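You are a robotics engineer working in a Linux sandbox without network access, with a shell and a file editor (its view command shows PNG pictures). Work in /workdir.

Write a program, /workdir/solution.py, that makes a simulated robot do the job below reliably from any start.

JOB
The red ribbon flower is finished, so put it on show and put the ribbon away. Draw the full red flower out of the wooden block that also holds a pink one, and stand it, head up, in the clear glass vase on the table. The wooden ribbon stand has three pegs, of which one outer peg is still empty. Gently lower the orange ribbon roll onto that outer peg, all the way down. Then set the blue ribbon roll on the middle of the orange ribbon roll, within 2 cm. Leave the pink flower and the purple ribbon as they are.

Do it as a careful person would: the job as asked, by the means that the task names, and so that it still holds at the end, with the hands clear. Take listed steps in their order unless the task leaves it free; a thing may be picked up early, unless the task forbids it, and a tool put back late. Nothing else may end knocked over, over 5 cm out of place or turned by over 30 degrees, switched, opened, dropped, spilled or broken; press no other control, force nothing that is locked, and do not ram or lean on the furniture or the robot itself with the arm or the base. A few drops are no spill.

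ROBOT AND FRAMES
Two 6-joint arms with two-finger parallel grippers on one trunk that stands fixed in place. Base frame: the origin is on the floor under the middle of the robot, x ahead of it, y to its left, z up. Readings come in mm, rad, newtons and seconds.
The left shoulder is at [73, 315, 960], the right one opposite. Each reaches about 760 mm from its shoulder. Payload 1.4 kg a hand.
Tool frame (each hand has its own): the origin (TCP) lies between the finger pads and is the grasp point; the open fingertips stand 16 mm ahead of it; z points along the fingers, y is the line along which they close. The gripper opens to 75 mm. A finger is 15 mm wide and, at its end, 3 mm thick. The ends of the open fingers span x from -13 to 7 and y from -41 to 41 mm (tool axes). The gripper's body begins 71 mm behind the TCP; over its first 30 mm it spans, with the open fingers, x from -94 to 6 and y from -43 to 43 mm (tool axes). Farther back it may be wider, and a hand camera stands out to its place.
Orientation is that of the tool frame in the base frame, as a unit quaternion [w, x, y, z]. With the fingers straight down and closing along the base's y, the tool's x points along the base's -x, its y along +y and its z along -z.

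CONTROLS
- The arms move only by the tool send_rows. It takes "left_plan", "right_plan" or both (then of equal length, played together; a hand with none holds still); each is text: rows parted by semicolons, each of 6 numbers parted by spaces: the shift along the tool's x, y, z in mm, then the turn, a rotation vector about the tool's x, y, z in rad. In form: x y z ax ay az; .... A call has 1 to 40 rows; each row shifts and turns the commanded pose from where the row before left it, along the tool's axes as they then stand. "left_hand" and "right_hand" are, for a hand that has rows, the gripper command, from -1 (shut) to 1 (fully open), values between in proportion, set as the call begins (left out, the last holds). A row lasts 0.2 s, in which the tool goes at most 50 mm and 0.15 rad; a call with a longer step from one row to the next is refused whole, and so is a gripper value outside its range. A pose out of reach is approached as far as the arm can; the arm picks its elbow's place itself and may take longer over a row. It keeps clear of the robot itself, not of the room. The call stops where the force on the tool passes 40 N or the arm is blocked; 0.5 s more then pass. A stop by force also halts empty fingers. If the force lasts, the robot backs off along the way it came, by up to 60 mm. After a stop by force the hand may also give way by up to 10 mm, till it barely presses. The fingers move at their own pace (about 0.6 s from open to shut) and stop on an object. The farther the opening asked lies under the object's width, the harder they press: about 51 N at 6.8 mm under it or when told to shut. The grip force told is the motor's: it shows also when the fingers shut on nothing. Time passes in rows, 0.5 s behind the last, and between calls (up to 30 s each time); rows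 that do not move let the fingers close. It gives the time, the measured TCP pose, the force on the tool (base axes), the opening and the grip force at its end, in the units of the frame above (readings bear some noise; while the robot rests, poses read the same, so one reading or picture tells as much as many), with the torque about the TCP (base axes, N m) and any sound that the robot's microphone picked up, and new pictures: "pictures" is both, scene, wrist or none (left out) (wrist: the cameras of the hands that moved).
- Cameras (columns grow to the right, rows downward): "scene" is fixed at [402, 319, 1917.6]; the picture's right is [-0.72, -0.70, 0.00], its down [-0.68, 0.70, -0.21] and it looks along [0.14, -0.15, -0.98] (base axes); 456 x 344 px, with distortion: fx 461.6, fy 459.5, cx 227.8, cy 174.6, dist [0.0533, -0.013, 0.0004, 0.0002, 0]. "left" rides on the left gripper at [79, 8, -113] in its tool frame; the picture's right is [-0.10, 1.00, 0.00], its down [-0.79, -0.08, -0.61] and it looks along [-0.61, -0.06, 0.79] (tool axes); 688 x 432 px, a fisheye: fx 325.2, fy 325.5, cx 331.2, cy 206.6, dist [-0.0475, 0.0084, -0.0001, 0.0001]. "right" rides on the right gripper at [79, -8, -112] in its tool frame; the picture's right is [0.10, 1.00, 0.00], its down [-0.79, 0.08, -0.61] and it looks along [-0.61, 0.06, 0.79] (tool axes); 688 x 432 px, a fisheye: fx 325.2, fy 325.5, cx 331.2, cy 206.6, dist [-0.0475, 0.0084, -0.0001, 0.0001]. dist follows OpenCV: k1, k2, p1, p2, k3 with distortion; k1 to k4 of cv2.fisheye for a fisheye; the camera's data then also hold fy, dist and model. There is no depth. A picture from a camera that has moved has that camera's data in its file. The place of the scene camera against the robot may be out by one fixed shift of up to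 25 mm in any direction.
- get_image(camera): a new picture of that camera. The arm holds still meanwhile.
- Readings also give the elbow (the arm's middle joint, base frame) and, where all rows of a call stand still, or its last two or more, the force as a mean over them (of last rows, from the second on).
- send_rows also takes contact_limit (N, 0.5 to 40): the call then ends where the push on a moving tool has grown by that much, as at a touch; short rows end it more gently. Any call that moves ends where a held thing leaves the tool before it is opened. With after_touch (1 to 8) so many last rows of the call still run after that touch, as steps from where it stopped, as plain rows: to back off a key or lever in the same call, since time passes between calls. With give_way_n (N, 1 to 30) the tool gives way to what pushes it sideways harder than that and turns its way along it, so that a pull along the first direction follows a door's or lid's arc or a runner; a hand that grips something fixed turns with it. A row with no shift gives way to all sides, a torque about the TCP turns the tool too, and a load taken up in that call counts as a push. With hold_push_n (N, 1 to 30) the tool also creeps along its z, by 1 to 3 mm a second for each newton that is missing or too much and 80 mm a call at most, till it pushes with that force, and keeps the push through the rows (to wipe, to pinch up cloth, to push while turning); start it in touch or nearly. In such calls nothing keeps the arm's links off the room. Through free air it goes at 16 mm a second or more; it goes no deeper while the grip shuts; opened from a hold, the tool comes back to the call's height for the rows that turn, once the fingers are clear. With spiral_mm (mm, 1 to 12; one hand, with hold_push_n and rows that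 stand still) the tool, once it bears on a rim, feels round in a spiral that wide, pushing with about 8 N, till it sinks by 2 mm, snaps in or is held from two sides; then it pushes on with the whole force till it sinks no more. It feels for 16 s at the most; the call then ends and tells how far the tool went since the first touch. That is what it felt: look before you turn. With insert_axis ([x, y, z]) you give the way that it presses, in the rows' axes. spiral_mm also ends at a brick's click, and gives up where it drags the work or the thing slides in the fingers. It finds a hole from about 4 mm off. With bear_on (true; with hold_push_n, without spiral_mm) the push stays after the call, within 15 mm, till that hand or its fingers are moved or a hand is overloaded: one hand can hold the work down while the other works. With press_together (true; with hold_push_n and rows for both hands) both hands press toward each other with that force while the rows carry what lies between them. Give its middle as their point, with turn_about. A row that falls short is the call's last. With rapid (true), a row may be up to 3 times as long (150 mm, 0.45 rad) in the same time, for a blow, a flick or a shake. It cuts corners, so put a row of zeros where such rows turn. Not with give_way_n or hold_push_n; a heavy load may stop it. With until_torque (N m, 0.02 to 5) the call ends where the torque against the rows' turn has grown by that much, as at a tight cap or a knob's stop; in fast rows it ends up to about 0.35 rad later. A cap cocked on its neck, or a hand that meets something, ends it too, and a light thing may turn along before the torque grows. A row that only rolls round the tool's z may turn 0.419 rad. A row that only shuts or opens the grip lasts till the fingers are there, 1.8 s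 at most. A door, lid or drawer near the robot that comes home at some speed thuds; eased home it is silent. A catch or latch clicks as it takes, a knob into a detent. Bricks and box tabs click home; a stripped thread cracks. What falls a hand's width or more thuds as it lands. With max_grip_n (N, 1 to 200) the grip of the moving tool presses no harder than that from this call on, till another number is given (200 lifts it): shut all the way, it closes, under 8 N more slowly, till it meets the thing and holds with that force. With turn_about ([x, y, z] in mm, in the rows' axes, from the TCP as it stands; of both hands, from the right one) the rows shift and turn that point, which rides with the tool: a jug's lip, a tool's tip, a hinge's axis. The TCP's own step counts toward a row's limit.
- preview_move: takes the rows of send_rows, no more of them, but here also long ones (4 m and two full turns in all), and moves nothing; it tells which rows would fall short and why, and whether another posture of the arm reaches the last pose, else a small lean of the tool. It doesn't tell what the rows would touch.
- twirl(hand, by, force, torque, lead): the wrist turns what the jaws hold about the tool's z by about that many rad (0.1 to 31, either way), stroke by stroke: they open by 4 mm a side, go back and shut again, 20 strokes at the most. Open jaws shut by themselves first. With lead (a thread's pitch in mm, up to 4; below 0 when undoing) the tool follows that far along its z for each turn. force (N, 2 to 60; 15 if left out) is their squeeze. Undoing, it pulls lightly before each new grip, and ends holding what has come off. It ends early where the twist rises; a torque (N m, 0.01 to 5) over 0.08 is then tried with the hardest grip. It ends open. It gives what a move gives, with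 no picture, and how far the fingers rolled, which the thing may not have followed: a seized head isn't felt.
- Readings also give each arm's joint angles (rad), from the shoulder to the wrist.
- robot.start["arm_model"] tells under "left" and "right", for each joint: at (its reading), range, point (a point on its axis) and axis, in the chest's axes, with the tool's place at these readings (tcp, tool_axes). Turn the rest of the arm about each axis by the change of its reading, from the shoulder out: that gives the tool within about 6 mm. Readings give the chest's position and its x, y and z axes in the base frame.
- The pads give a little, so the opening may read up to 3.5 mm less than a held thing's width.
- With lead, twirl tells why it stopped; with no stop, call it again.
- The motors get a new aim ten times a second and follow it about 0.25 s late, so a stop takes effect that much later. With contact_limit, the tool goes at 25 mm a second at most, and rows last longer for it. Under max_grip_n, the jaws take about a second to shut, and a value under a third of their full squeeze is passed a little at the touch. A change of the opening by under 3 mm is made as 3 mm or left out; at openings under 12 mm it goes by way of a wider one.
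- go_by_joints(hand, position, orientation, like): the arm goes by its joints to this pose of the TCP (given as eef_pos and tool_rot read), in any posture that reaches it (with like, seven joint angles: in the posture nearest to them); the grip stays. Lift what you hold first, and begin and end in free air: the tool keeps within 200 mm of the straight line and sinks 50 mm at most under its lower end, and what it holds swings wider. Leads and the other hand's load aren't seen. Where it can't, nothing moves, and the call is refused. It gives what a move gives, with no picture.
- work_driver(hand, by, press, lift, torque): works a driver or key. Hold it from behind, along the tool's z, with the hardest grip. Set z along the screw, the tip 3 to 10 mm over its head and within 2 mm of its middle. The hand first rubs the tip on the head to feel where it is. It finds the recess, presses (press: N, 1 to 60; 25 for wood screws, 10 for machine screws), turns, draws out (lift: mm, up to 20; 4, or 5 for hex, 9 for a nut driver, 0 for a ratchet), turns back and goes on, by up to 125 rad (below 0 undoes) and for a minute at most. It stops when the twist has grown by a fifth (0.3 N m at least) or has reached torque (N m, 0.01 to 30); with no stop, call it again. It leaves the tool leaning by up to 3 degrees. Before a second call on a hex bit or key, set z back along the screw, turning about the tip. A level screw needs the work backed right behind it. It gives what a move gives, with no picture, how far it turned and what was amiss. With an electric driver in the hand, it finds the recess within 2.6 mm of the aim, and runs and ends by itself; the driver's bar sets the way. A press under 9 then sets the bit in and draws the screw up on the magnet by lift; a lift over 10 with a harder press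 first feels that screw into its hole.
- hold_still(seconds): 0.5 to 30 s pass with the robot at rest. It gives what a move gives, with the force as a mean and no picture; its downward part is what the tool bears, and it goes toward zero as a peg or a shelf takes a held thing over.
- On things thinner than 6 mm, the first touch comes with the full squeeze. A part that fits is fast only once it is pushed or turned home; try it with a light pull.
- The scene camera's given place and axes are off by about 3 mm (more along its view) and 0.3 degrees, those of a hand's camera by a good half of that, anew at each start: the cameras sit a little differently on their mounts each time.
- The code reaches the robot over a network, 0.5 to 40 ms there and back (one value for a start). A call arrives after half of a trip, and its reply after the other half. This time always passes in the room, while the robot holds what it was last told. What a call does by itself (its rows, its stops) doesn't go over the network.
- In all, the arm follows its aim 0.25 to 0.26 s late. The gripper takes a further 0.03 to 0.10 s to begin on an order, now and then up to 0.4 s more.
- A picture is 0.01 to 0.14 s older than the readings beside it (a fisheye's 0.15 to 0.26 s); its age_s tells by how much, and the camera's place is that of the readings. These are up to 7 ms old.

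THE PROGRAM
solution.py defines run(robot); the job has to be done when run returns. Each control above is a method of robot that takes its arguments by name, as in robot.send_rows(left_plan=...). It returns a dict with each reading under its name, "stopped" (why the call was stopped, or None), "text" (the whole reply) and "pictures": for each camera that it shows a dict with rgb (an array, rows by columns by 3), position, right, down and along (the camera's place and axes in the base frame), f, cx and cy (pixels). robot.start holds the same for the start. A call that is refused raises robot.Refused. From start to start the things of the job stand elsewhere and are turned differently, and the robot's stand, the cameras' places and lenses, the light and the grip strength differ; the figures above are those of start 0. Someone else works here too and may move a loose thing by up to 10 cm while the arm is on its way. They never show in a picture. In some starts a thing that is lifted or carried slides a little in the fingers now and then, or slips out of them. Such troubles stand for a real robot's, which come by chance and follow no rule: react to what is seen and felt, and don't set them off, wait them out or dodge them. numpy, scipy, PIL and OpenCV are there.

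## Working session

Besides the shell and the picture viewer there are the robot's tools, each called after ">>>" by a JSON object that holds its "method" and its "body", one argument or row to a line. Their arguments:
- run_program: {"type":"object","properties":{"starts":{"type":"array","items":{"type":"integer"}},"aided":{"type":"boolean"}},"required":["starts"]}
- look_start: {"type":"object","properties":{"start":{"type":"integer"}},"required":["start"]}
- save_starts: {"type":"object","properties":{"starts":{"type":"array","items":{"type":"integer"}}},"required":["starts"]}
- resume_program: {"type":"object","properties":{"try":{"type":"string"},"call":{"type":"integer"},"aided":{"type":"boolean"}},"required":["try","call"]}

Start 0 reads:
time: 0.0
left_eef_pos: [261.1, 591.3, 896.3]
left_tool_rot: [0.001, -0.002, 1.0, 0.008]
left_wrist_force: [0.4, 0.0, -0.3]
left_wrist_torque: [0.02, -0.01, -0.04]
left_gripper_width: 75.0
left_grasp_force: 0.0
left_joint angles: [-0.867, 0.443, 0.0, 1.616, 1.07, 1.58, -0.864]
left_elbow: [146.1, 402.0, 1198.8]
right_eef_pos: [399.7, -300.1, 886.1]
right_tool_rot: [0.006, -0.004, 1.0, -0.003]
right_wrist_force: [0.4, -0.7, 1.2]
right_wrist_torque: [0.01, 0.0, 0.04]
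right_gripper_width: 75.0
right_grasp_force: 0.0
right_joint angles: [0.003, 0.464, 0.0, 1.625, 1.04, 1.576, -0.005]
right_elbow: [198.0, -300.3, 1196.1]
chest position: [-0.1, 0.0, 960.0]
chest axes: [[1.0, 0.0, 0.0], [0.0, 1.0, 0.0], [0.0, 0.0, 1.0]]
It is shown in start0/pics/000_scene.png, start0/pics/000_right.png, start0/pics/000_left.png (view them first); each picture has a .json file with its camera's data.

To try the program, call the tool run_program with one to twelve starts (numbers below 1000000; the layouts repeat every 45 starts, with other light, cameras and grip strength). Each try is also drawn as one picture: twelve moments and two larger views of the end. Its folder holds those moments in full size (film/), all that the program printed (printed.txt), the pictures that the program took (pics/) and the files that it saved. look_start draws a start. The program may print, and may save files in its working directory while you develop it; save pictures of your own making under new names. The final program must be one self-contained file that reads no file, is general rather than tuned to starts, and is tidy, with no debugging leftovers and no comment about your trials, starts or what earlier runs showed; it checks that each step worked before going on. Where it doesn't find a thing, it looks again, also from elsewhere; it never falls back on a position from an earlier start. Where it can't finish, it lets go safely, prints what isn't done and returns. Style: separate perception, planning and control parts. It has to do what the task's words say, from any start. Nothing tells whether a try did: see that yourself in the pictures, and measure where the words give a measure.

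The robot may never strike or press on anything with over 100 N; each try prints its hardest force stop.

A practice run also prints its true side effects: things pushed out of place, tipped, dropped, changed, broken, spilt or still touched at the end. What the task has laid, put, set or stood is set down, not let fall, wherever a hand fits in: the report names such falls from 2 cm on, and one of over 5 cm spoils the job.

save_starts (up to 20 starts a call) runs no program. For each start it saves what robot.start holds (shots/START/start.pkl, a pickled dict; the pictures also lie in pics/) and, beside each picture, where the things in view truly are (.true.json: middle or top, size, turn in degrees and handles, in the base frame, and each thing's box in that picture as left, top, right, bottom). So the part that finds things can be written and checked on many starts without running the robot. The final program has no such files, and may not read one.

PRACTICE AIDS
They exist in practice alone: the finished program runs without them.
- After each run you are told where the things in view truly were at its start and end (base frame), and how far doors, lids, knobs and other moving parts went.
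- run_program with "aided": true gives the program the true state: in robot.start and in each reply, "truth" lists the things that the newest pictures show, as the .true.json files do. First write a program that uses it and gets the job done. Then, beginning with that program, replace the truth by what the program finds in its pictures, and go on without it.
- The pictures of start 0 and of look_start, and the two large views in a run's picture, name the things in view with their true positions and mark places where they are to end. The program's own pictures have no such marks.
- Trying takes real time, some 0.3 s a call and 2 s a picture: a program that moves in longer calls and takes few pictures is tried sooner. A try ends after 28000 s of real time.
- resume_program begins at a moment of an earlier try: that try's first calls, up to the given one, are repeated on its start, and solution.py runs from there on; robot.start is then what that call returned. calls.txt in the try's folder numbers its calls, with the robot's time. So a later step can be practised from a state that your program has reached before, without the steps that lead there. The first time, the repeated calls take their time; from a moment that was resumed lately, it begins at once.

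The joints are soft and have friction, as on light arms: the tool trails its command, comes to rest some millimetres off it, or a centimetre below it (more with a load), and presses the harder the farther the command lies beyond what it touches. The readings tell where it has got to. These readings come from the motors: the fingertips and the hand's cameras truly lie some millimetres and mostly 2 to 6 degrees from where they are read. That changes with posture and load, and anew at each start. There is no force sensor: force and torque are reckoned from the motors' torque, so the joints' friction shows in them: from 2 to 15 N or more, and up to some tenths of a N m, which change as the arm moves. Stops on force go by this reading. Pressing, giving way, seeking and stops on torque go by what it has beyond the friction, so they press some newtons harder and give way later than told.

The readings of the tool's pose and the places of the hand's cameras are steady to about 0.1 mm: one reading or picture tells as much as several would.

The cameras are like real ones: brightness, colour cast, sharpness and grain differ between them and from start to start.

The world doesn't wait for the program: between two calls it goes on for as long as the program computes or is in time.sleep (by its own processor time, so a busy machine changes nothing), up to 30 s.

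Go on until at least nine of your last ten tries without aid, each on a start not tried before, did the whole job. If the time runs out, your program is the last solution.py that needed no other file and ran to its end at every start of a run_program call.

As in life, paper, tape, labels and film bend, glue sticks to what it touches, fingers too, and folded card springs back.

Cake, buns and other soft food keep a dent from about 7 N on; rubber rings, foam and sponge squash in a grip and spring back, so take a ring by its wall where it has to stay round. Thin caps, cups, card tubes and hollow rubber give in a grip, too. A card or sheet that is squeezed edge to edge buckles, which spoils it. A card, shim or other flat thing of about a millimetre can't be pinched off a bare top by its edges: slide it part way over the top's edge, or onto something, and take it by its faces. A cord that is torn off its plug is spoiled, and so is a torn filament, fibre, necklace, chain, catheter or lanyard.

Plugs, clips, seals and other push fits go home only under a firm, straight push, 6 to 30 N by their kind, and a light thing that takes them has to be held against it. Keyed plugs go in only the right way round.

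```bash
cd /workdir; ls -laR . | head -50; cat start0/pics/*.json; nproc; python3 -c "import cv2, scipy, numpy; print(cv2.__version__, scipy.__version__, numpy.__version__)"
```

```text
.:
total 16
drwxr-xr-x  4 agent agent 4096 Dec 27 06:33 .
drwxr-xr-x 22 root  root  4096 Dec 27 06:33 ..
drwxr-xr-x  2 agent agent 4096 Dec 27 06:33 pics
drwxr-xr-x  3 agent agent 4096 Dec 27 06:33 start0

./pics:
total 8
drwxr-xr-x 2 agent agent 4096 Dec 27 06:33 .
drwxr-xr-x 4 agent agent 4096 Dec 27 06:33 ..

./start0:
total 12
drwxr-xr-x 3 agent agent 4096 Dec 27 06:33 .
drwxr-xr-x 4 agent agent 4096 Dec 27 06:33 ..
drwxr-xr-x 2 agent agent 4096 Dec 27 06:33 pics

./start0/pics:
total 1116
drwxr-xr-x 2 agent agent   4096 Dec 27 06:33 .
drwxr-xr-x 3 agent agent   4096 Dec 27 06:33 ..
-rw-r--r-- 1 agent agent    272 Jan  1  1970 000_left.json
-rw-r--r-- 1 agent agent 351769 Jan  1  1970 000_left.png
-rw-r--r-- 1 agent agent    274 Jan  1  1970 000_right.json
-rw-r--r-- 1 agent agent 462861 Jan  1  1970 000_right.png
-rw-r--r-- 1 agent agent    274 Jan  1  1970 000_scene.json
-rw-r--r-- 1 agent agent 301789 Jan  1  1970 000_scene.png
{"position": [182.5, 596.8, 1008.0], "right": [0.0932, 0.9955, 0.0165], "down": [0.7864, -0.0838, 0.612], "along": [0.6107, -0.0442, -0.7907], "f": 325.2, "cx": 331.2, "cy": 206.6, "fy": 325.5, "dist": [-0.0475, 0.0084, -0.0001, 0.0001], "model": "fisheye", "age_s": 0.23}{"position": [319.6, -307.0, 997.1], "right": [-0.1063, 0.9943, -0.0056], "down": [0.7781, 0.0867, 0.6222], "along": [0.6192, 0.0618, -0.7828], "f": 325.2, "cx": 331.2, "cy": 206.6, "fy": 325.5, "dist": [-0.0475, 0.0084, -0.0001, 0.0001], "model": "fisheye", "age_s": 0.212}{"position": [402.0, 319.0, 1917.6], "right": [-0.7171, -0.6969, 0.0], "down": [-0.6819, 0.7017, -0.2062], "along": [0.1437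, -0.1479, -0.9785], "f": 461.6, "cx": 227.8, "cy": 174.6, "fy": 459.5, "dist": [0.0533, -0.013, 0.0004, 0.0002, 0], "model": "radial", "age_s": 0.038}2
4.12.0 1.16.1 2.3.5
```

View /workdir/start0/pics/000_scene.png

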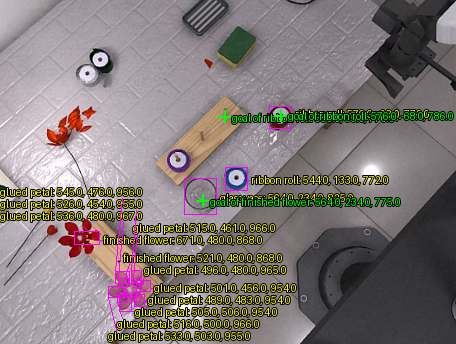

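View /workdir/start0/pics/000_right.png

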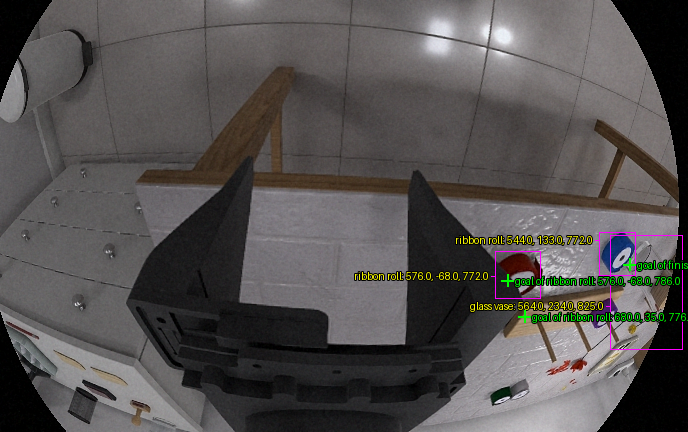

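View /workdir/start0/pics/000_left.png

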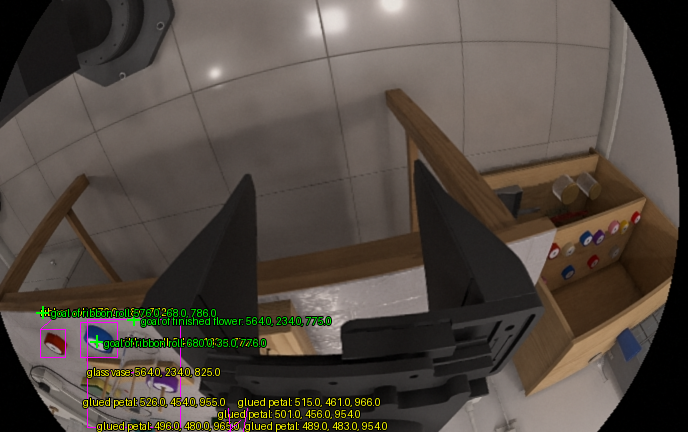

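>>> {"method": "save_starts", "body": {
  "starts": [0,1,2,3,4,5,6,7,8,9,10,11,12,13,14,15,16,17,18,19]
}}

```text
shots/0: start.pkl, pics/000_scene.true.json, pics/000_right.true.json, pics/000_left.true.json
shots/1: start.pkl, pics/000_scene.true.json, pics/000_right.true.json, pics/000_left.true.json
shots/2: start.pkl, pics/000_scene.true.json, pics/000_right.true.json, pics/000_left.true.json
shots/3: start.pkl, pics/000_scene.true.json, pics/000_right.true.json, pics/000_left.true.json
shots/4: start.pkl, pics/000_scene.true.json, pics/000_right.true.json, pics/000_left.true.json
shots/5: start.pkl, pics/000_scene.true.json, pics/000_right.true.json, pics/000_left.true.json
shots/6: start.pkl, pics/000_scene.true.json, pics/000_right.true.json, pics/000_left.true.json
shots/7: start.pkl, pics/000_scene.true.json, pics/000_right.true.json, pics/000_left.true.json
shots/8: start.pkl, pics/000_scene.true.json, pics/000_right.true.json, pics/000_left.true.json
shots/9: start.pkl, pics/000_scene.true.json, pics/000_right.true.json, pics/000_left.true.json
shots/10: start.pkl, pics/000_scene.true.json, pics/000_right.true.json, pics/000_left.true.json
shots/11: start.pkl, pics/000_scene.true.json, pics/000_right.true.json, pics/000_left.true.json
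shots/12: start.pkl, pics/000_scene.true.json, pics/000_right.true.json, pics/000_left.true.json
shots/13: start.pkl, pics/000_scene.true.json, pics/000_right.true.json, pics/000_left.true.json
shots/14: start.pkl, pics/000_scene.true.json, pics/000_right.true.json, pics/000_left.true.json
shots/15: start.pkl, pics/000_scene.true.json, pics/000_right.true.json, pics/000_left.true.json
shots/16: start.pkl, pics/000_scene.true.json, pics/000_right.true.json, pics/000_left.true.json
shots/17: start.pkl, pics/000_scene.true.json, pics/000_right.true.json, pics/000_left.true.json
shots/18: start.pkl, pics/000_scene.true.json, pics/000_right.true.json, pics/000_left.true.json
shots/19: start.pkl, pics/000_scene.true.json, pics/000_right.true.json, pics/000_left.true.json
```

```bash
cd /workdir; ls -R shots | head -40; ls pics | head; cat shots/0/pics/*scene*.true.json 2>/dev/null || find . -name "*.true.json" | head
```

```text
shots:
0
1
10
11
12
13
14
15
16
17
18
19
2
3
4
5
6
7
8
9

shots/0:
pics
start.pkl

shots/0/pics:
000_left.json
000_left.png
000_left.true.json
000_right.json
000_right.png
000_right.true.json
000_scene.json
000_scene.png
000_scene.true.json

shots/1:
pics
start.pkl
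{"time_s": 0.0, "things": [{"name": "finished flower", "centre": [671.0, 480.0, 868.0], "size": [23.0, 23.0, 193.0], "yaw": -90.0, "tilt": 3, "foot_top_z": [771.0, 965.0], "box": [74, 231, 99, 244]}, {"name": "glass vase", "centre": [564.0, 234.0, 825.0], "size": [75.0, 75.0, 130.0], "yaw": -84.0, "tilt": 0, "foot_top_z": [760.0, 890.0], "box": [184, 178, 216, 214]}, {"name": "ribbon roll", "centre": [576.0, -68.0, 772.0], "size": [54.0, 54.0, 25.0], "yaw": -24.0, "tilt": 0, "foot_top_z": [760.0, 785.0], "box": [269, 106, 291, 128]}, {"name": "third ribbon stand peg", "top": [680.0, 35.0, 776.0], "size": [64.0, 64.0], "yaw": -90.0}, {"name": "ribbon roll", "centre": [544.0, 133.0, 772.0], "size": [57.0, 57.0, 25.0], "yaw": -34.0, "tilt": 0, "foot_top_z": [760.0, 785.0], "box": [225, 167, 247, 190]}, {"name": "glued petal", "centre": [489.0, 483.0, 954.0], "corners": [[509.0, 481.0, 941.0], [490.0, 494.0, 954.0], [474.0, 485.0, 971.0], [484.0, 473.0, 956.0]], "top_z": 971.0, "own_corners": [[496.0, 491.0, 949.0], [481.0, 493.0, 963.0], [479.0, 476.0, 962.0], [495.0, 474.0, 949.0]], "lies_open": 0.84, "box": [134, 294, 144, 306]}, {"name": "glued petal", "centre": [505.0, 506.0, 954.0], "corners": [[515.0, 507.0, 951.0], [497.0, 519.0, 970.0], [493.0, 504.0, 956.0], [514.0, 487.0, 942.0]], "top_z": 970.0, "own_corners": [[515.0, 503.0, 949.0], [508.0, 518.0, 962.0], [493.0, 511.0, 962.0], [500.0, 496.0, 949.0]], "lies_open": 0.84, "box": [119, 294, 131, 311]}, {"name": "glued petal", "centre": [496.0, 480.0, 965.0], "corners": [[508.0, 480.0, 945.0], [496.0, 491.0, 965.0], [491.0, 480.0, 980.0], [497.0, 469.0, 965.0]], "top_z": 988.0, "own_corners": [[500.0, 488.0, 958.0], [493.0, 488.0, 977.0], [493.0, 472.0, 977.0], [500.0, 472.0, 958.0]], "lies_open": 0.44, "box": [132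, 292, 140, 301]}, {"name": "glued petal", "centre": [516.0, 500.0, 966.0], "corners": [[527.0, 500.0, 966.0], [512.0, 504.0, 978.0], [505.0, 500.0, 965.0], [517.0, 489.0, 945.0]], "top_z": 989.0, "own_corners": [[524.0, 497.0, 959.0], [523.0, 503.0, 979.0], [507.0, 503.0, 978.0], [508.0, 496.0, 958.0]], "lies_open": 0.42, "box": [117, 292, 127, 302]}, {"name": "finished flower", "centre": [521.0, 480.0, 868.0], "size": [23.0, 23.0, 193.0], "yaw": -90.0, "tilt": 3, "foot_top_z": [771.0, 965.0], "box": [123, 283, 136, 296]}, {"name": "glued petal", "centre": [501.0, 456.0, 954.0], "corners": [[510.0, 450.0, 954.0], [513.0, 473.0, 942.0], [490.0, 460.0, 956.0], [492.0, 444.0, 971.0]], "top_z": 971.0, "own_corners": [[498.0, 466.0, 948.0], [489.0, 454.0, 963.0], [503.0, 444.0, 963.0], [512.0, 458.0, 950.0]], "lies_open": 0.82, "box": [136, 280, 150, 291]}, {"name": "glued petal", "centre": [533.0, 503.0, 955.0], "corners": [[541.0, 514.0, 973.0], [526.0, 512.0, 958.0], [522.0, 487.0, 942.0], [542.0, 496.0, 956.0]], "top_z": 973.0, "own_corners": [[536.0, 492.0, 951.0], [545.0, 505.0, 965.0], [532.0, 515.0, 964.0], [523.0, 502.0, 950.0]], "lies_open": 0.78, "box": [108, 286, 125, 297]}, {"name": "glued petal", "centre": [515.0, 461.0, 966.0], "corners": [[526.0, 460.0, 966.0], [517.0, 471.0, 945.0], [504.0, 460.0, 970.0], [511.0, 457.0, 978.0]], "top_z": 989.0, "own_corners": [[507.0, 464.0, 958.0], [506.0, 458.0, 978.0], [522.0, 457.0, 979.0], [524.0, 463.0, 959.0]], "lies_open": 0.38, "box": [133, 278, 141, 287]}, {"name": "glued petal", "centre": [536.0, 480.0, 967.0], "corners": [[540.0, 477.0, 979.0], [537.0, 491.0, 971.0], [526.0, 480.0, 945.0], [536.0, 469.0, 967.0]], "top_z": 990.0, "own_corners": [[533.0, 472.0, 959.0], [539.0, 472.0, 979.0], [538.0, 488.0, 979.0],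 [533.0, 488.0, 959.0]], "lies_open": 0.37, "box": [118, 278, 128, 286]}, {"name": "glued petal", "centre": [526.0, 454.0, 955.0], "corners": [[536.0, 458.0, 956.0], [520.0, 472.0, 942.0], [517.0, 447.0, 958.0], [530.0, 440.0, 973.0]], "top_z": 973.0, "own_corners": [[516.0, 457.0, 950.0], [521.0, 442.0, 964.0], [537.0, 448.0, 965.0], [532.0, 463.0, 951.0]], "lies_open": 0.81, "box": [131, 270, 141, 283]}, {"name": "glued petal", "centre": [545.0, 476.0, 956.0], "corners": [[558.0, 474.0, 974.0], [549.0, 486.0, 959.0], [525.0, 479.0, 942.0], [543.0, 465.0, 956.0]], "top_z": 974.0, "own_corners": [[537.0, 469.0, 950.0], [552.0, 467.0, 965.0], [554.0, 483.0, 966.0], [540.0, 485.0, 950.0]], "lies_open": 0.8, "box": [115, 271, 129, 283]}]}
```

>>> {"method": "save_starts", "body": {
  "starts": [20,21,22,23,24,25,26,27,28,29,30,31,32,33,34,35,36,37,38,39]
}}

```text
shots/20: start.pkl, pics/000_scene.true.json, pics/000_right.true.json, pics/000_left.true.json
shots/21: start.pkl, pics/000_scene.true.json, pics/000_right.true.json, pics/000_left.true.json
shots/22: start.pkl, pics/000_scene.true.json, pics/000_right.true.json, pics/000_left.true.json
shots/23: start.pkl, pics/000_scene.true.json, pics/000_right.true.json, pics/000_left.true.json
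shots/24: start.pkl, pics/000_scene.true.json, pics/000_right.true.json, pics/000_left.true.json
shots/25: start.pkl, pics/000_scene.true.json, pics/000_right.true.json, pics/000_left.true.json
shots/26: start.pkl, pics/000_scene.true.json, pics/000_right.true.json, pics/000_left.true.json
shots/27: start.pkl, pics/000_scene.true.json, pics/000_right.true.json, pics/000_left.true.json
shots/28: start.pkl, pics/000_scene.true.json, pics/000_right.true.json, pics/000_left.true.json
shots/29: start.pkl, pics/000_scene.true.json, pics/000_right.true.json, pics/000_left.true.json
shots/30: start.pkl, pics/000_scene.true.json, pics/000_right.true.json, pics/000_left.true.json
shots/31: start.pkl, pics/000_scene.true.json, pics/000_right.true.json, pics/000_left.true.json
shots/32: start.pkl, pics/000_scene.true.json, pics/000_right.true.json, pics/000_left.true.json
shots/33: start.pkl, pics/000_scene.true.json, pics/000_right.true.json, pics/000_left.true.json
shots/34: start.pkl, pics/000_scene.true.json, pics/000_right.true.json, pics/000_left.true.json
shots/35: start.pkl, pics/000_scene.true.json, pics/000_right.true.json, pics/000_left.true.json
shots/36: start.pkl, pics/000_scene.true.json, pics/000_right.true.json, pics/000_left.true.json
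shots/37: start.pkl, pics/000_scene.true.json, pics/000_right.true.json, pics/000_left.true.json
shots/38: start.pkl, pics/000_scene.true.json, pics/000_right.true.json, pics/000_left.true.json
shots/39: start.pkl, pics/000_scene.true.json, pics/000_right.true.json, pics/000_left.true.json
```

>>> {"method": "save_starts", "body": {
  "starts": [40,41,42,43,44,45,46,47,48,49,50,51,52,53,54,55,56,57,58,59]
}}

```text
shots/40: start.pkl, pics/000_scene.true.json, pics/000_right.true.json, pics/000_left.true.json
shots/41: start.pkl, pics/000_scene.true.json, pics/000_right.true.json, pics/000_left.true.json
shots/42: start.pkl, pics/000_scene.true.json, pics/000_right.true.json, pics/000_left.true.json
shots/43: start.pkl, pics/000_scene.true.json, pics/000_right.true.json, pics/000_left.true.json
shots/44: start.pkl, pics/000_scene.true.json, pics/000_right.true.json, pics/000_left.true.json
shots/45: start.pkl, pics/000_scene.true.json, pics/000_right.true.json, pics/000_left.true.json
shots/46: start.pkl, pics/000_scene.true.json, pics/000_right.true.json, pics/000_left.true.json
shots/47: start.pkl, pics/000_scene.true.json, pics/000_right.true.json, pics/000_left.true.json
shots/48: start.pkl, pics/000_scene.true.json, pics/000_right.true.json, pics/000_left.true.json
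shots/49: start.pkl, pics/000_scene.true.json, pics/000_right.true.json, pics/000_left.true.json
shots/50: start.pkl, pics/000_scene.true.json, pics/000_right.true.json, pics/000_left.true.json
shots/51: start.pkl, pics/000_scene.true.json, pics/000_right.true.json, pics/000_left.true.json
shots/52: start.pkl, pics/000_scene.true.json, pics/000_right.true.json, pics/000_left.true.json
shots/53: start.pkl, pics/000_scene.true.json, pics/000_right.true.json, pics/000_left.true.json
shots/54: start.pkl, pics/000_scene.true.json, pics/000_right.true.json, pics/000_left.true.json
shots/55: start.pkl, pics/000_scene.true.json, pics/000_right.true.json, pics/000_left.true.json
shots/56: start.pkl, pics/000_scene.true.json, pics/000_right.true.json, pics/000_left.true.json
shots/57: start.pkl, pics/000_scene.true.json, pics/000_right.true.json, pics/000_left.true.json
shots/58: start.pkl, pics/000_scene.true.json, pics/000_right.true.json, pics/000_left.true.json
shots/59: start.pkl, pics/000_scene.true.json, pics/000_right.true.json, pics/000_left.true.json
```

```bash
cd /workdir; mkdir -p dev view; cat > dev/mont.py <<'E'
import pickle,cv2,numpy as np,sys
def load(s): return pickle.load(open(f'/workdir/shots/{s}/start.pkl','rb'))
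if __name__=='__main__':
    d=load(0)
    for k,v in d.items():
        if k!='pictures': print(k,v)
    for k,v in d['pictures'].items(): print(k,{a:b for a,b in v.items() if a!='rgb'})
    for m in range(0,20,4):
        ims=[cv2.resize(load(s)['pictures']['scene']['rgb'][:,:,::-1],None,fx=2,fy=2,interpolation=cv2.INTER_CUBIC) for s in range(m,m+4)]
        cv2.imwrite(f'view/m{m}.png',np.vstack([np.hstack(ims[:2]),np.hstack(ims[2:])]))
E
python3 dev/mont.py
```

```text
stopped None
text time: 0.0
left_eef_pos: [261.1, 591.3, 896.3]
left_tool_rot: [0.001, -0.002, 1.0, 0.008]
left_wrist_force: [0.4, 0.0, -0.3]
left_wrist_torque: [0.02, -0.01, -0.04]
left_gripper_width: 75.0
left_grasp_force: 0.0
left_joint angles: [-0.867, 0.443, 0.0, 1.616, 1.07, 1.58, -0.864]
left_elbow: [146.1, 402.0, 1198.8]
right_eef_pos: [399.7, -300.1, 886.1]
right_tool_rot: [0.006, -0.004, 1.0, -0.003]
right_wrist_force: [0.4, -0.7, 1.2]
right_wrist_torque: [0.01, 0.0, 0.04]
right_gripper_width: 75.0
right_grasp_force: 0.0
right_joint angles: [0.003, 0.464, 0.0, 1.625, 1.04, 1.576, -0.005]
right_elbow: [198.0, -300.3, 1196.1]
chest position: [-0.1, 0.0, 960.0]
chest axes: [[1.0, 0.0, 0.0], [0.0, 1.0, 0.0], [0.0, 0.0, 1.0]]
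time 0.0
left_eef_pos [261.1, 591.3, 896.3]
left_tool_rot [0.001, -0.002, 1.0, 0.008]
left_wrist_force [0.4, 0.0, -0.3]
left_wrist_torque [0.02, -0.01, -0.04]
left_gripper_width 75.0
left_grasp_force 0.0
left_joint angles [-0.867, 0.443, 0.0, 1.616, 1.07, 1.58, -0.864]
left_elbow [146.1, 402.0, 1198.8]
right_eef_pos [399.7, -300.1, 886.1]
right_tool_rot [0.006, -0.004, 1.0, -0.003]
right_wrist_force [0.4, -0.7, 1.2]
right_wrist_torque [0.01, 0.0, 0.04]
right_gripper_width 75.0
right_grasp_force 0.0
right_joint angles [0.003, 0.464, 0.0, 1.625, 1.04, 1.576, -0.005]
right_elbow [198.0, -300.3, 1196.1]
chest position [-0.1, 0.0, 960.0]
chest axes [[1.0, 0.0, 0.0], [0.0, 1.0, 0.0], [0.0, 0.0, 1.0]]
arm_model {'left': {'at': [-0.86725, 0.44279, 0.0, 1.61583, 1.07006, 1.58022, -0.86341], 'range': [[-2.58309, 3.01942], [-1.53589, 2.05949], [0.0, 0.0], [0.03491, 3.05433], [-1.53589, 1.53589], [0.03491, 3.10669], [-2.05949, 2.05949]], 'point': [[60.0, 300.0, -40.9], [73.0, 315.2, 0.0], [73.0, 315.2, 0.0], [146.1, 401.5, 238.5], [304.3, 588.0, 176.7], [330.5, 618.8, 103.2], [305.0, 589.3, 67.4]], 'axis': [[0.0, 0.0, -1.0], [-0.7625, 0.6469, 0.0], [0.0, 0.0, 0.0], [-0.7625, 0.6469, 0.0], [-0.7625, 0.6469, 0.0], [0.6469, 0.7625, 0.0127], [-0.0011, -0.0158, 0.9999]], 'slides': [False, False, False, False, False, False, False], 'tcp': [261.1, 591.2, -63.7], 'tool_axes': [[-1.0, -0.0038, -0.0012], [-0.0039, 0.9999, 0.0158], [0.0011, 0.0158, -0.9999]]}, 'right': {'at': [0.00297, 0.46356, 0.0, 1.6256, 1.03934, 1.57551, -0.00576], 'range': [[-2.58309, 3.01942], [-1.53589, 2.05949], [0.0, 0.0], [0.03491, 3.05433], [-1.53589, 1.53589], [0.03491, 3.10669], [-2.05949, 2.05949]], 'point': [[60.0, -300.0, -40.9], [80.0, -299.9, 0.0], [80.0, -299.9, 0.0], [198.1, -299.6, 236.1], [440.6, -298.9,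 166.9], [481.1, -298.8, 93.4], [442.0, -299.0, 57.6]], 'axis': [[0.0, 0.0, 1.0], [-0.0029, 1.0, 0.0], [0.0, 0.0, 0.0], [-0.0029, 1.0, 0.0], [-0.0029, 1.0, 0.0], [-0.9999, -0.0029, -0.013], [0.013, -0.0047, -0.9999]], 'slides': [False, False, False, False, False, False, False], 'tcp': [399.7, -300.0, -74.0], 'tool_axes': [[-0.9999, -0.0087, -0.013], [-0.0086, 1.0, -0.0048], [0.013, -0.0047, -0.9999]]}}
scene {'position': array([ 402. ,  319. , 1917.6]), 'right': array([-0.7171, -0.6969,  0.    ]), 'down': array([-0.6819,  0.7017, -0.2062]), 'along': array([ 0.1437, -0.1479, -0.9785]), 'f': 461.6, 'cx': 227.8, 'cy': 174.6, 'fy': 459.5, 'dist': array([ 0.0533, -0.013 ,  0.0004,  0.0002,  0.    ]), 'model': 'radial', 'age_s': 0.038}
right {'position': array([ 319.6, -307. ,  997.1]), 'right': array([-0.1063,  0.9943, -0.0056]), 'down': array([0.7781, 0.0867, 0.6222]), 'along': array([ 0.6192,  0.0618, -0.7828]), 'f': 325.2, 'cx': 331.2, 'cy': 206.6, 'fy': 325.5, 'dist': array([-0.0475,  0.0084, -0.0001,  0.0001]), 'model': 'fisheye', 'age_s': 0.212}
left {'position': array([ 182.5,  596.8, 1008. ]), 'right': array([0.0932, 0.9955, 0.0165]), 'down': array([ 0.7864, -0.0838,  0.612 ]), 'along': array([ 0.6107, -0.0442, -0.7907]), 'f': 325.2, 'cx': 331.2, 'cy': 206.6, 'fy': 325.5, 'dist': array([-0.0475,  0.0084, -0.0001,  0.0001]), 'model': 'fisheye', 'age_s': 0.23}
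```

View /workdir/view/m0.png

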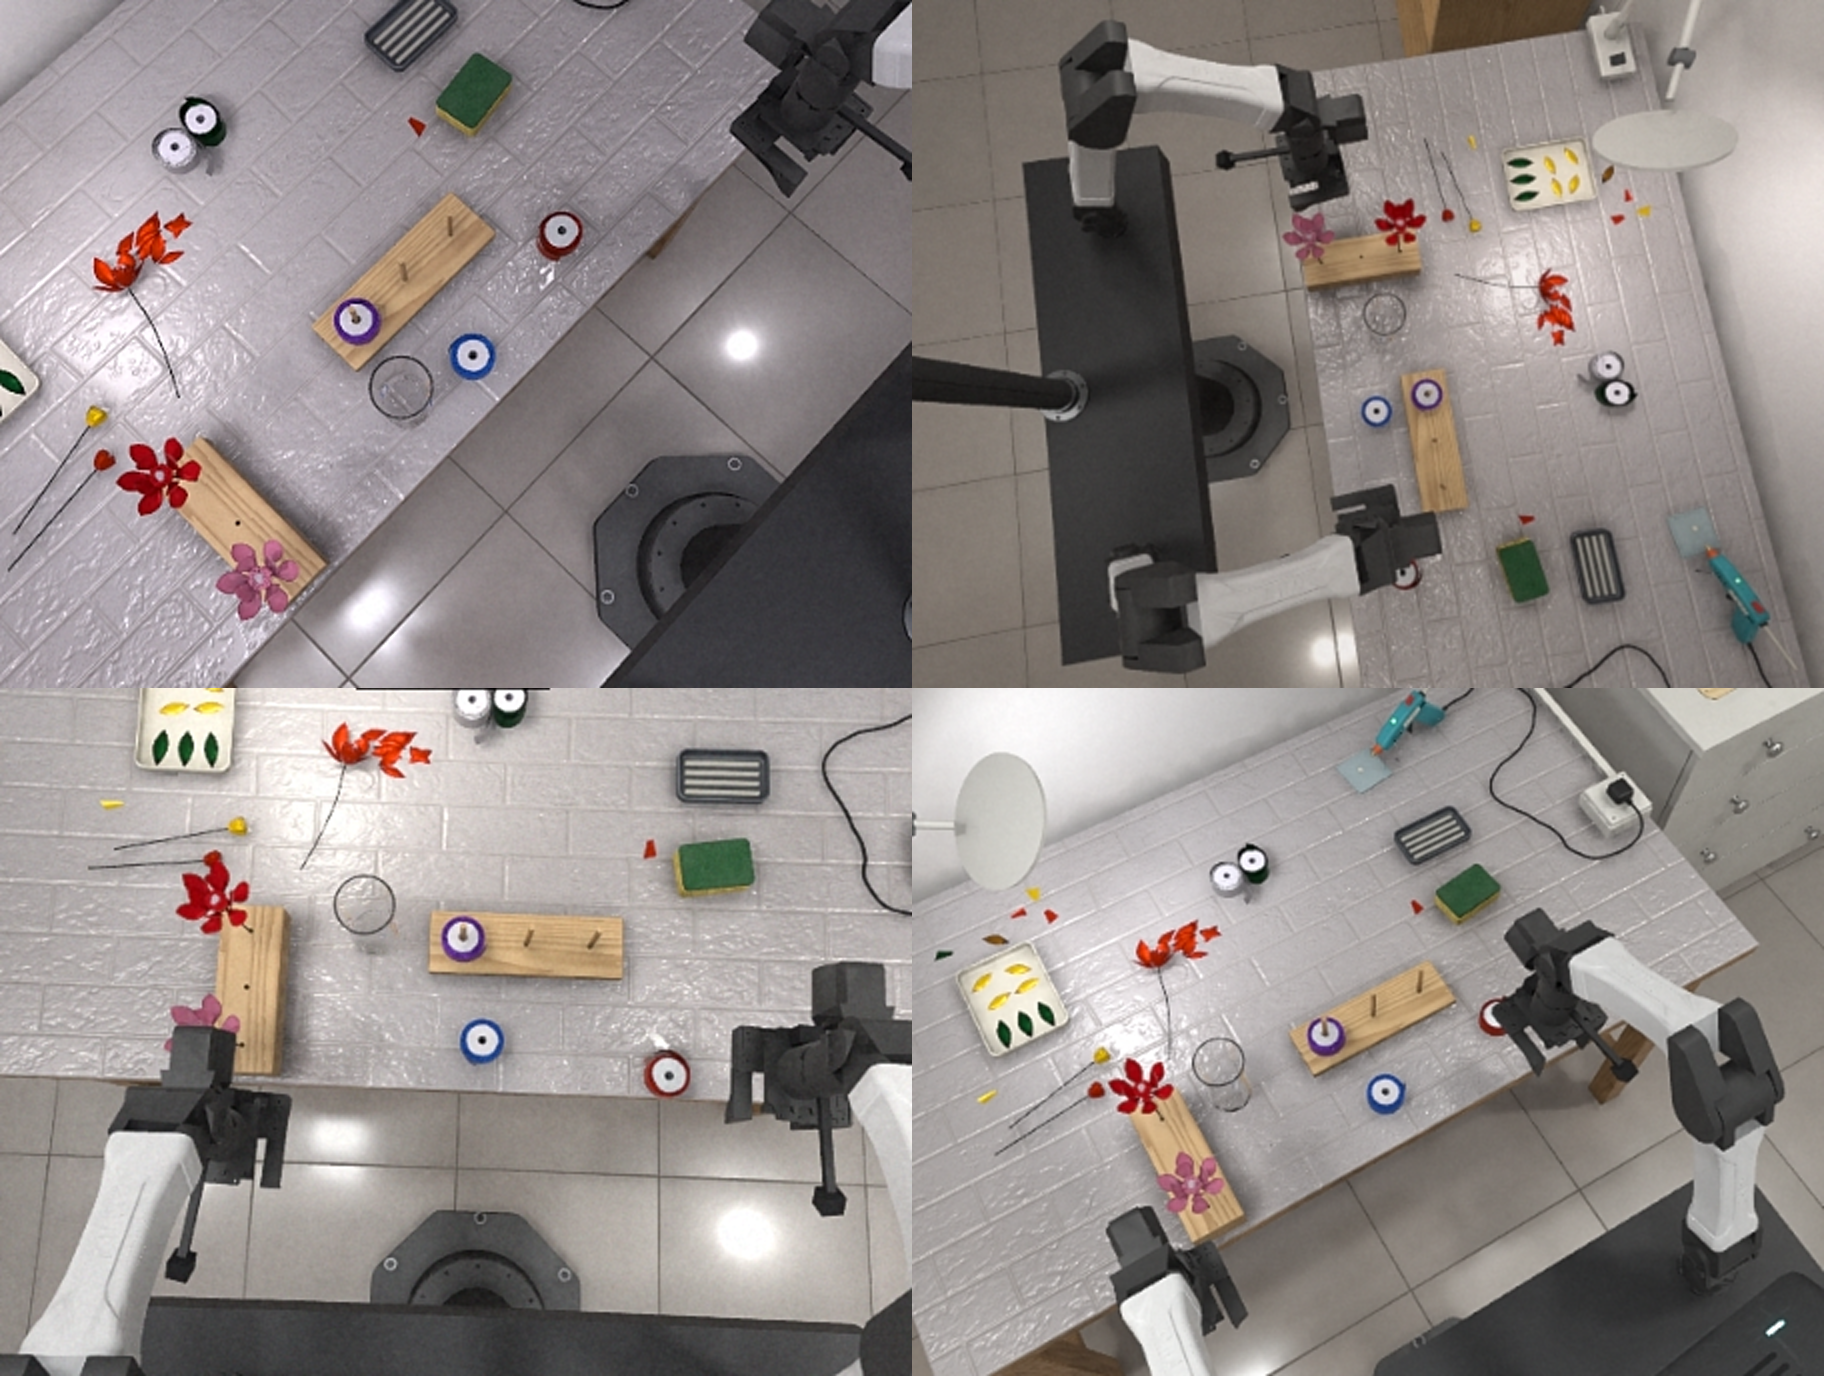

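View /workdir/view/m4.png

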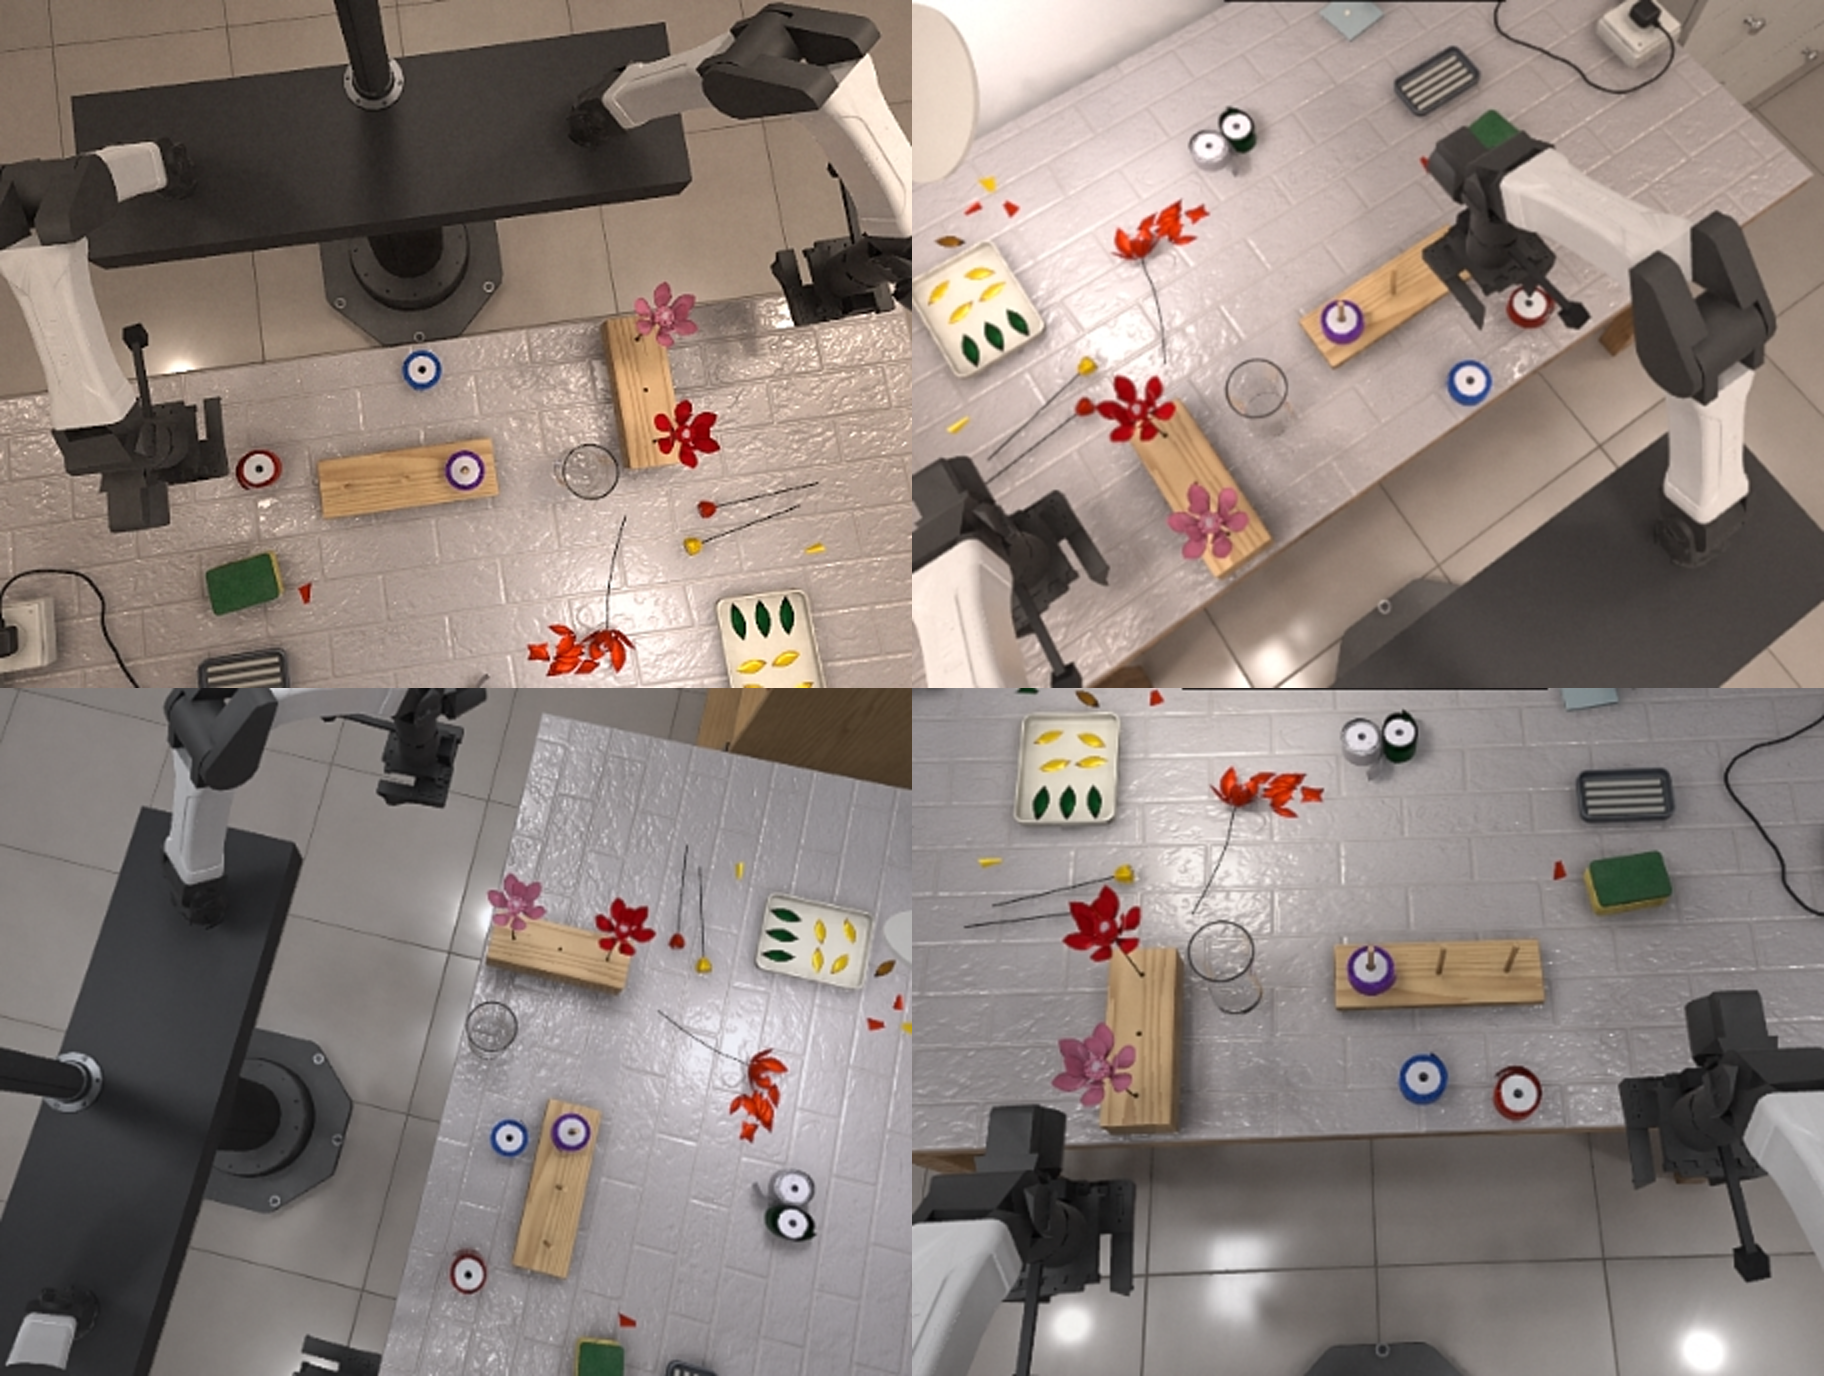

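```bash
cd /workdir; cat > dev/tr.py <<'E'
import json,pickle,numpy as np
for s in range(60):
    t=json.load(open(f'shots/{s}/pics/000_scene.true.json'))['things']
    d=pickle.load(open(f'shots/{s}/start.pkl','rb'))
    out=[]
    pet=[x['centre'] for x in t if x['name']=='glued petal']
    for x in t:
        if x['name']=='glued petal': continue
        c=x.get('centre',x.get('top'))
        out.append(f"{x['name'].split()[-1][:4]}({c[0]:.0f},{c[1]:.0f},{c[2]:.0f}|{x['size'][0]:.0f},{x['size'][-1]:.0f}|{x['yaw']:.0f})")
    print(s,' '.join(sorted(out)),'pet',len(pet),np.round(np.mean(pet,0)) if pet else '', 'cam',np.round(d['pictures']['scene']['position']), np.round(d['left_eef_pos']),np.round(d['right_eef_pos']))
E
python3 dev/tr.py
```

```text
0 flow(521,480,868|23,193|-90) flow(671,480,868|23,193|-90) peg(680,35,776|64,64|-90) roll(544,133,772|57,25|-34) roll(576,-68,772|54,25|-24) vase(564,234,825|75,130|-84) pet 10 [516. 480. 959.] cam [ 402.  319. 1918.] [261. 591. 896.] [ 400. -300.  886.]
1 flow(421,180,868|23,193|-90) flow(571,180,868|23,193|-90) peg(580,-265,776|64,64|-90) roll(483,-111,772|57,25|-130) roll(483,-401,772|54,25|-131) vase(522,49,825|75,130|7) pet 10 [416. 180. 959.] cam [ 462. -148. 1854.] [397. 300. 886.] [ 398. -299.  885.]Traceback (most recent call last):
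  File "/workdir/dev/tr.py", line 10, in <module>
    out.append(f"{x['name'].split()[-1][:4]}({c[0]:.0f},{c[1]:.0f},{c[2]:.0f}|{x['size'][0]:.0f},{x['size'][-1]:.0f}|{x['yaw']:.0f})")
                                                                               ~^^^^^^^^
KeyError: 'size'
```

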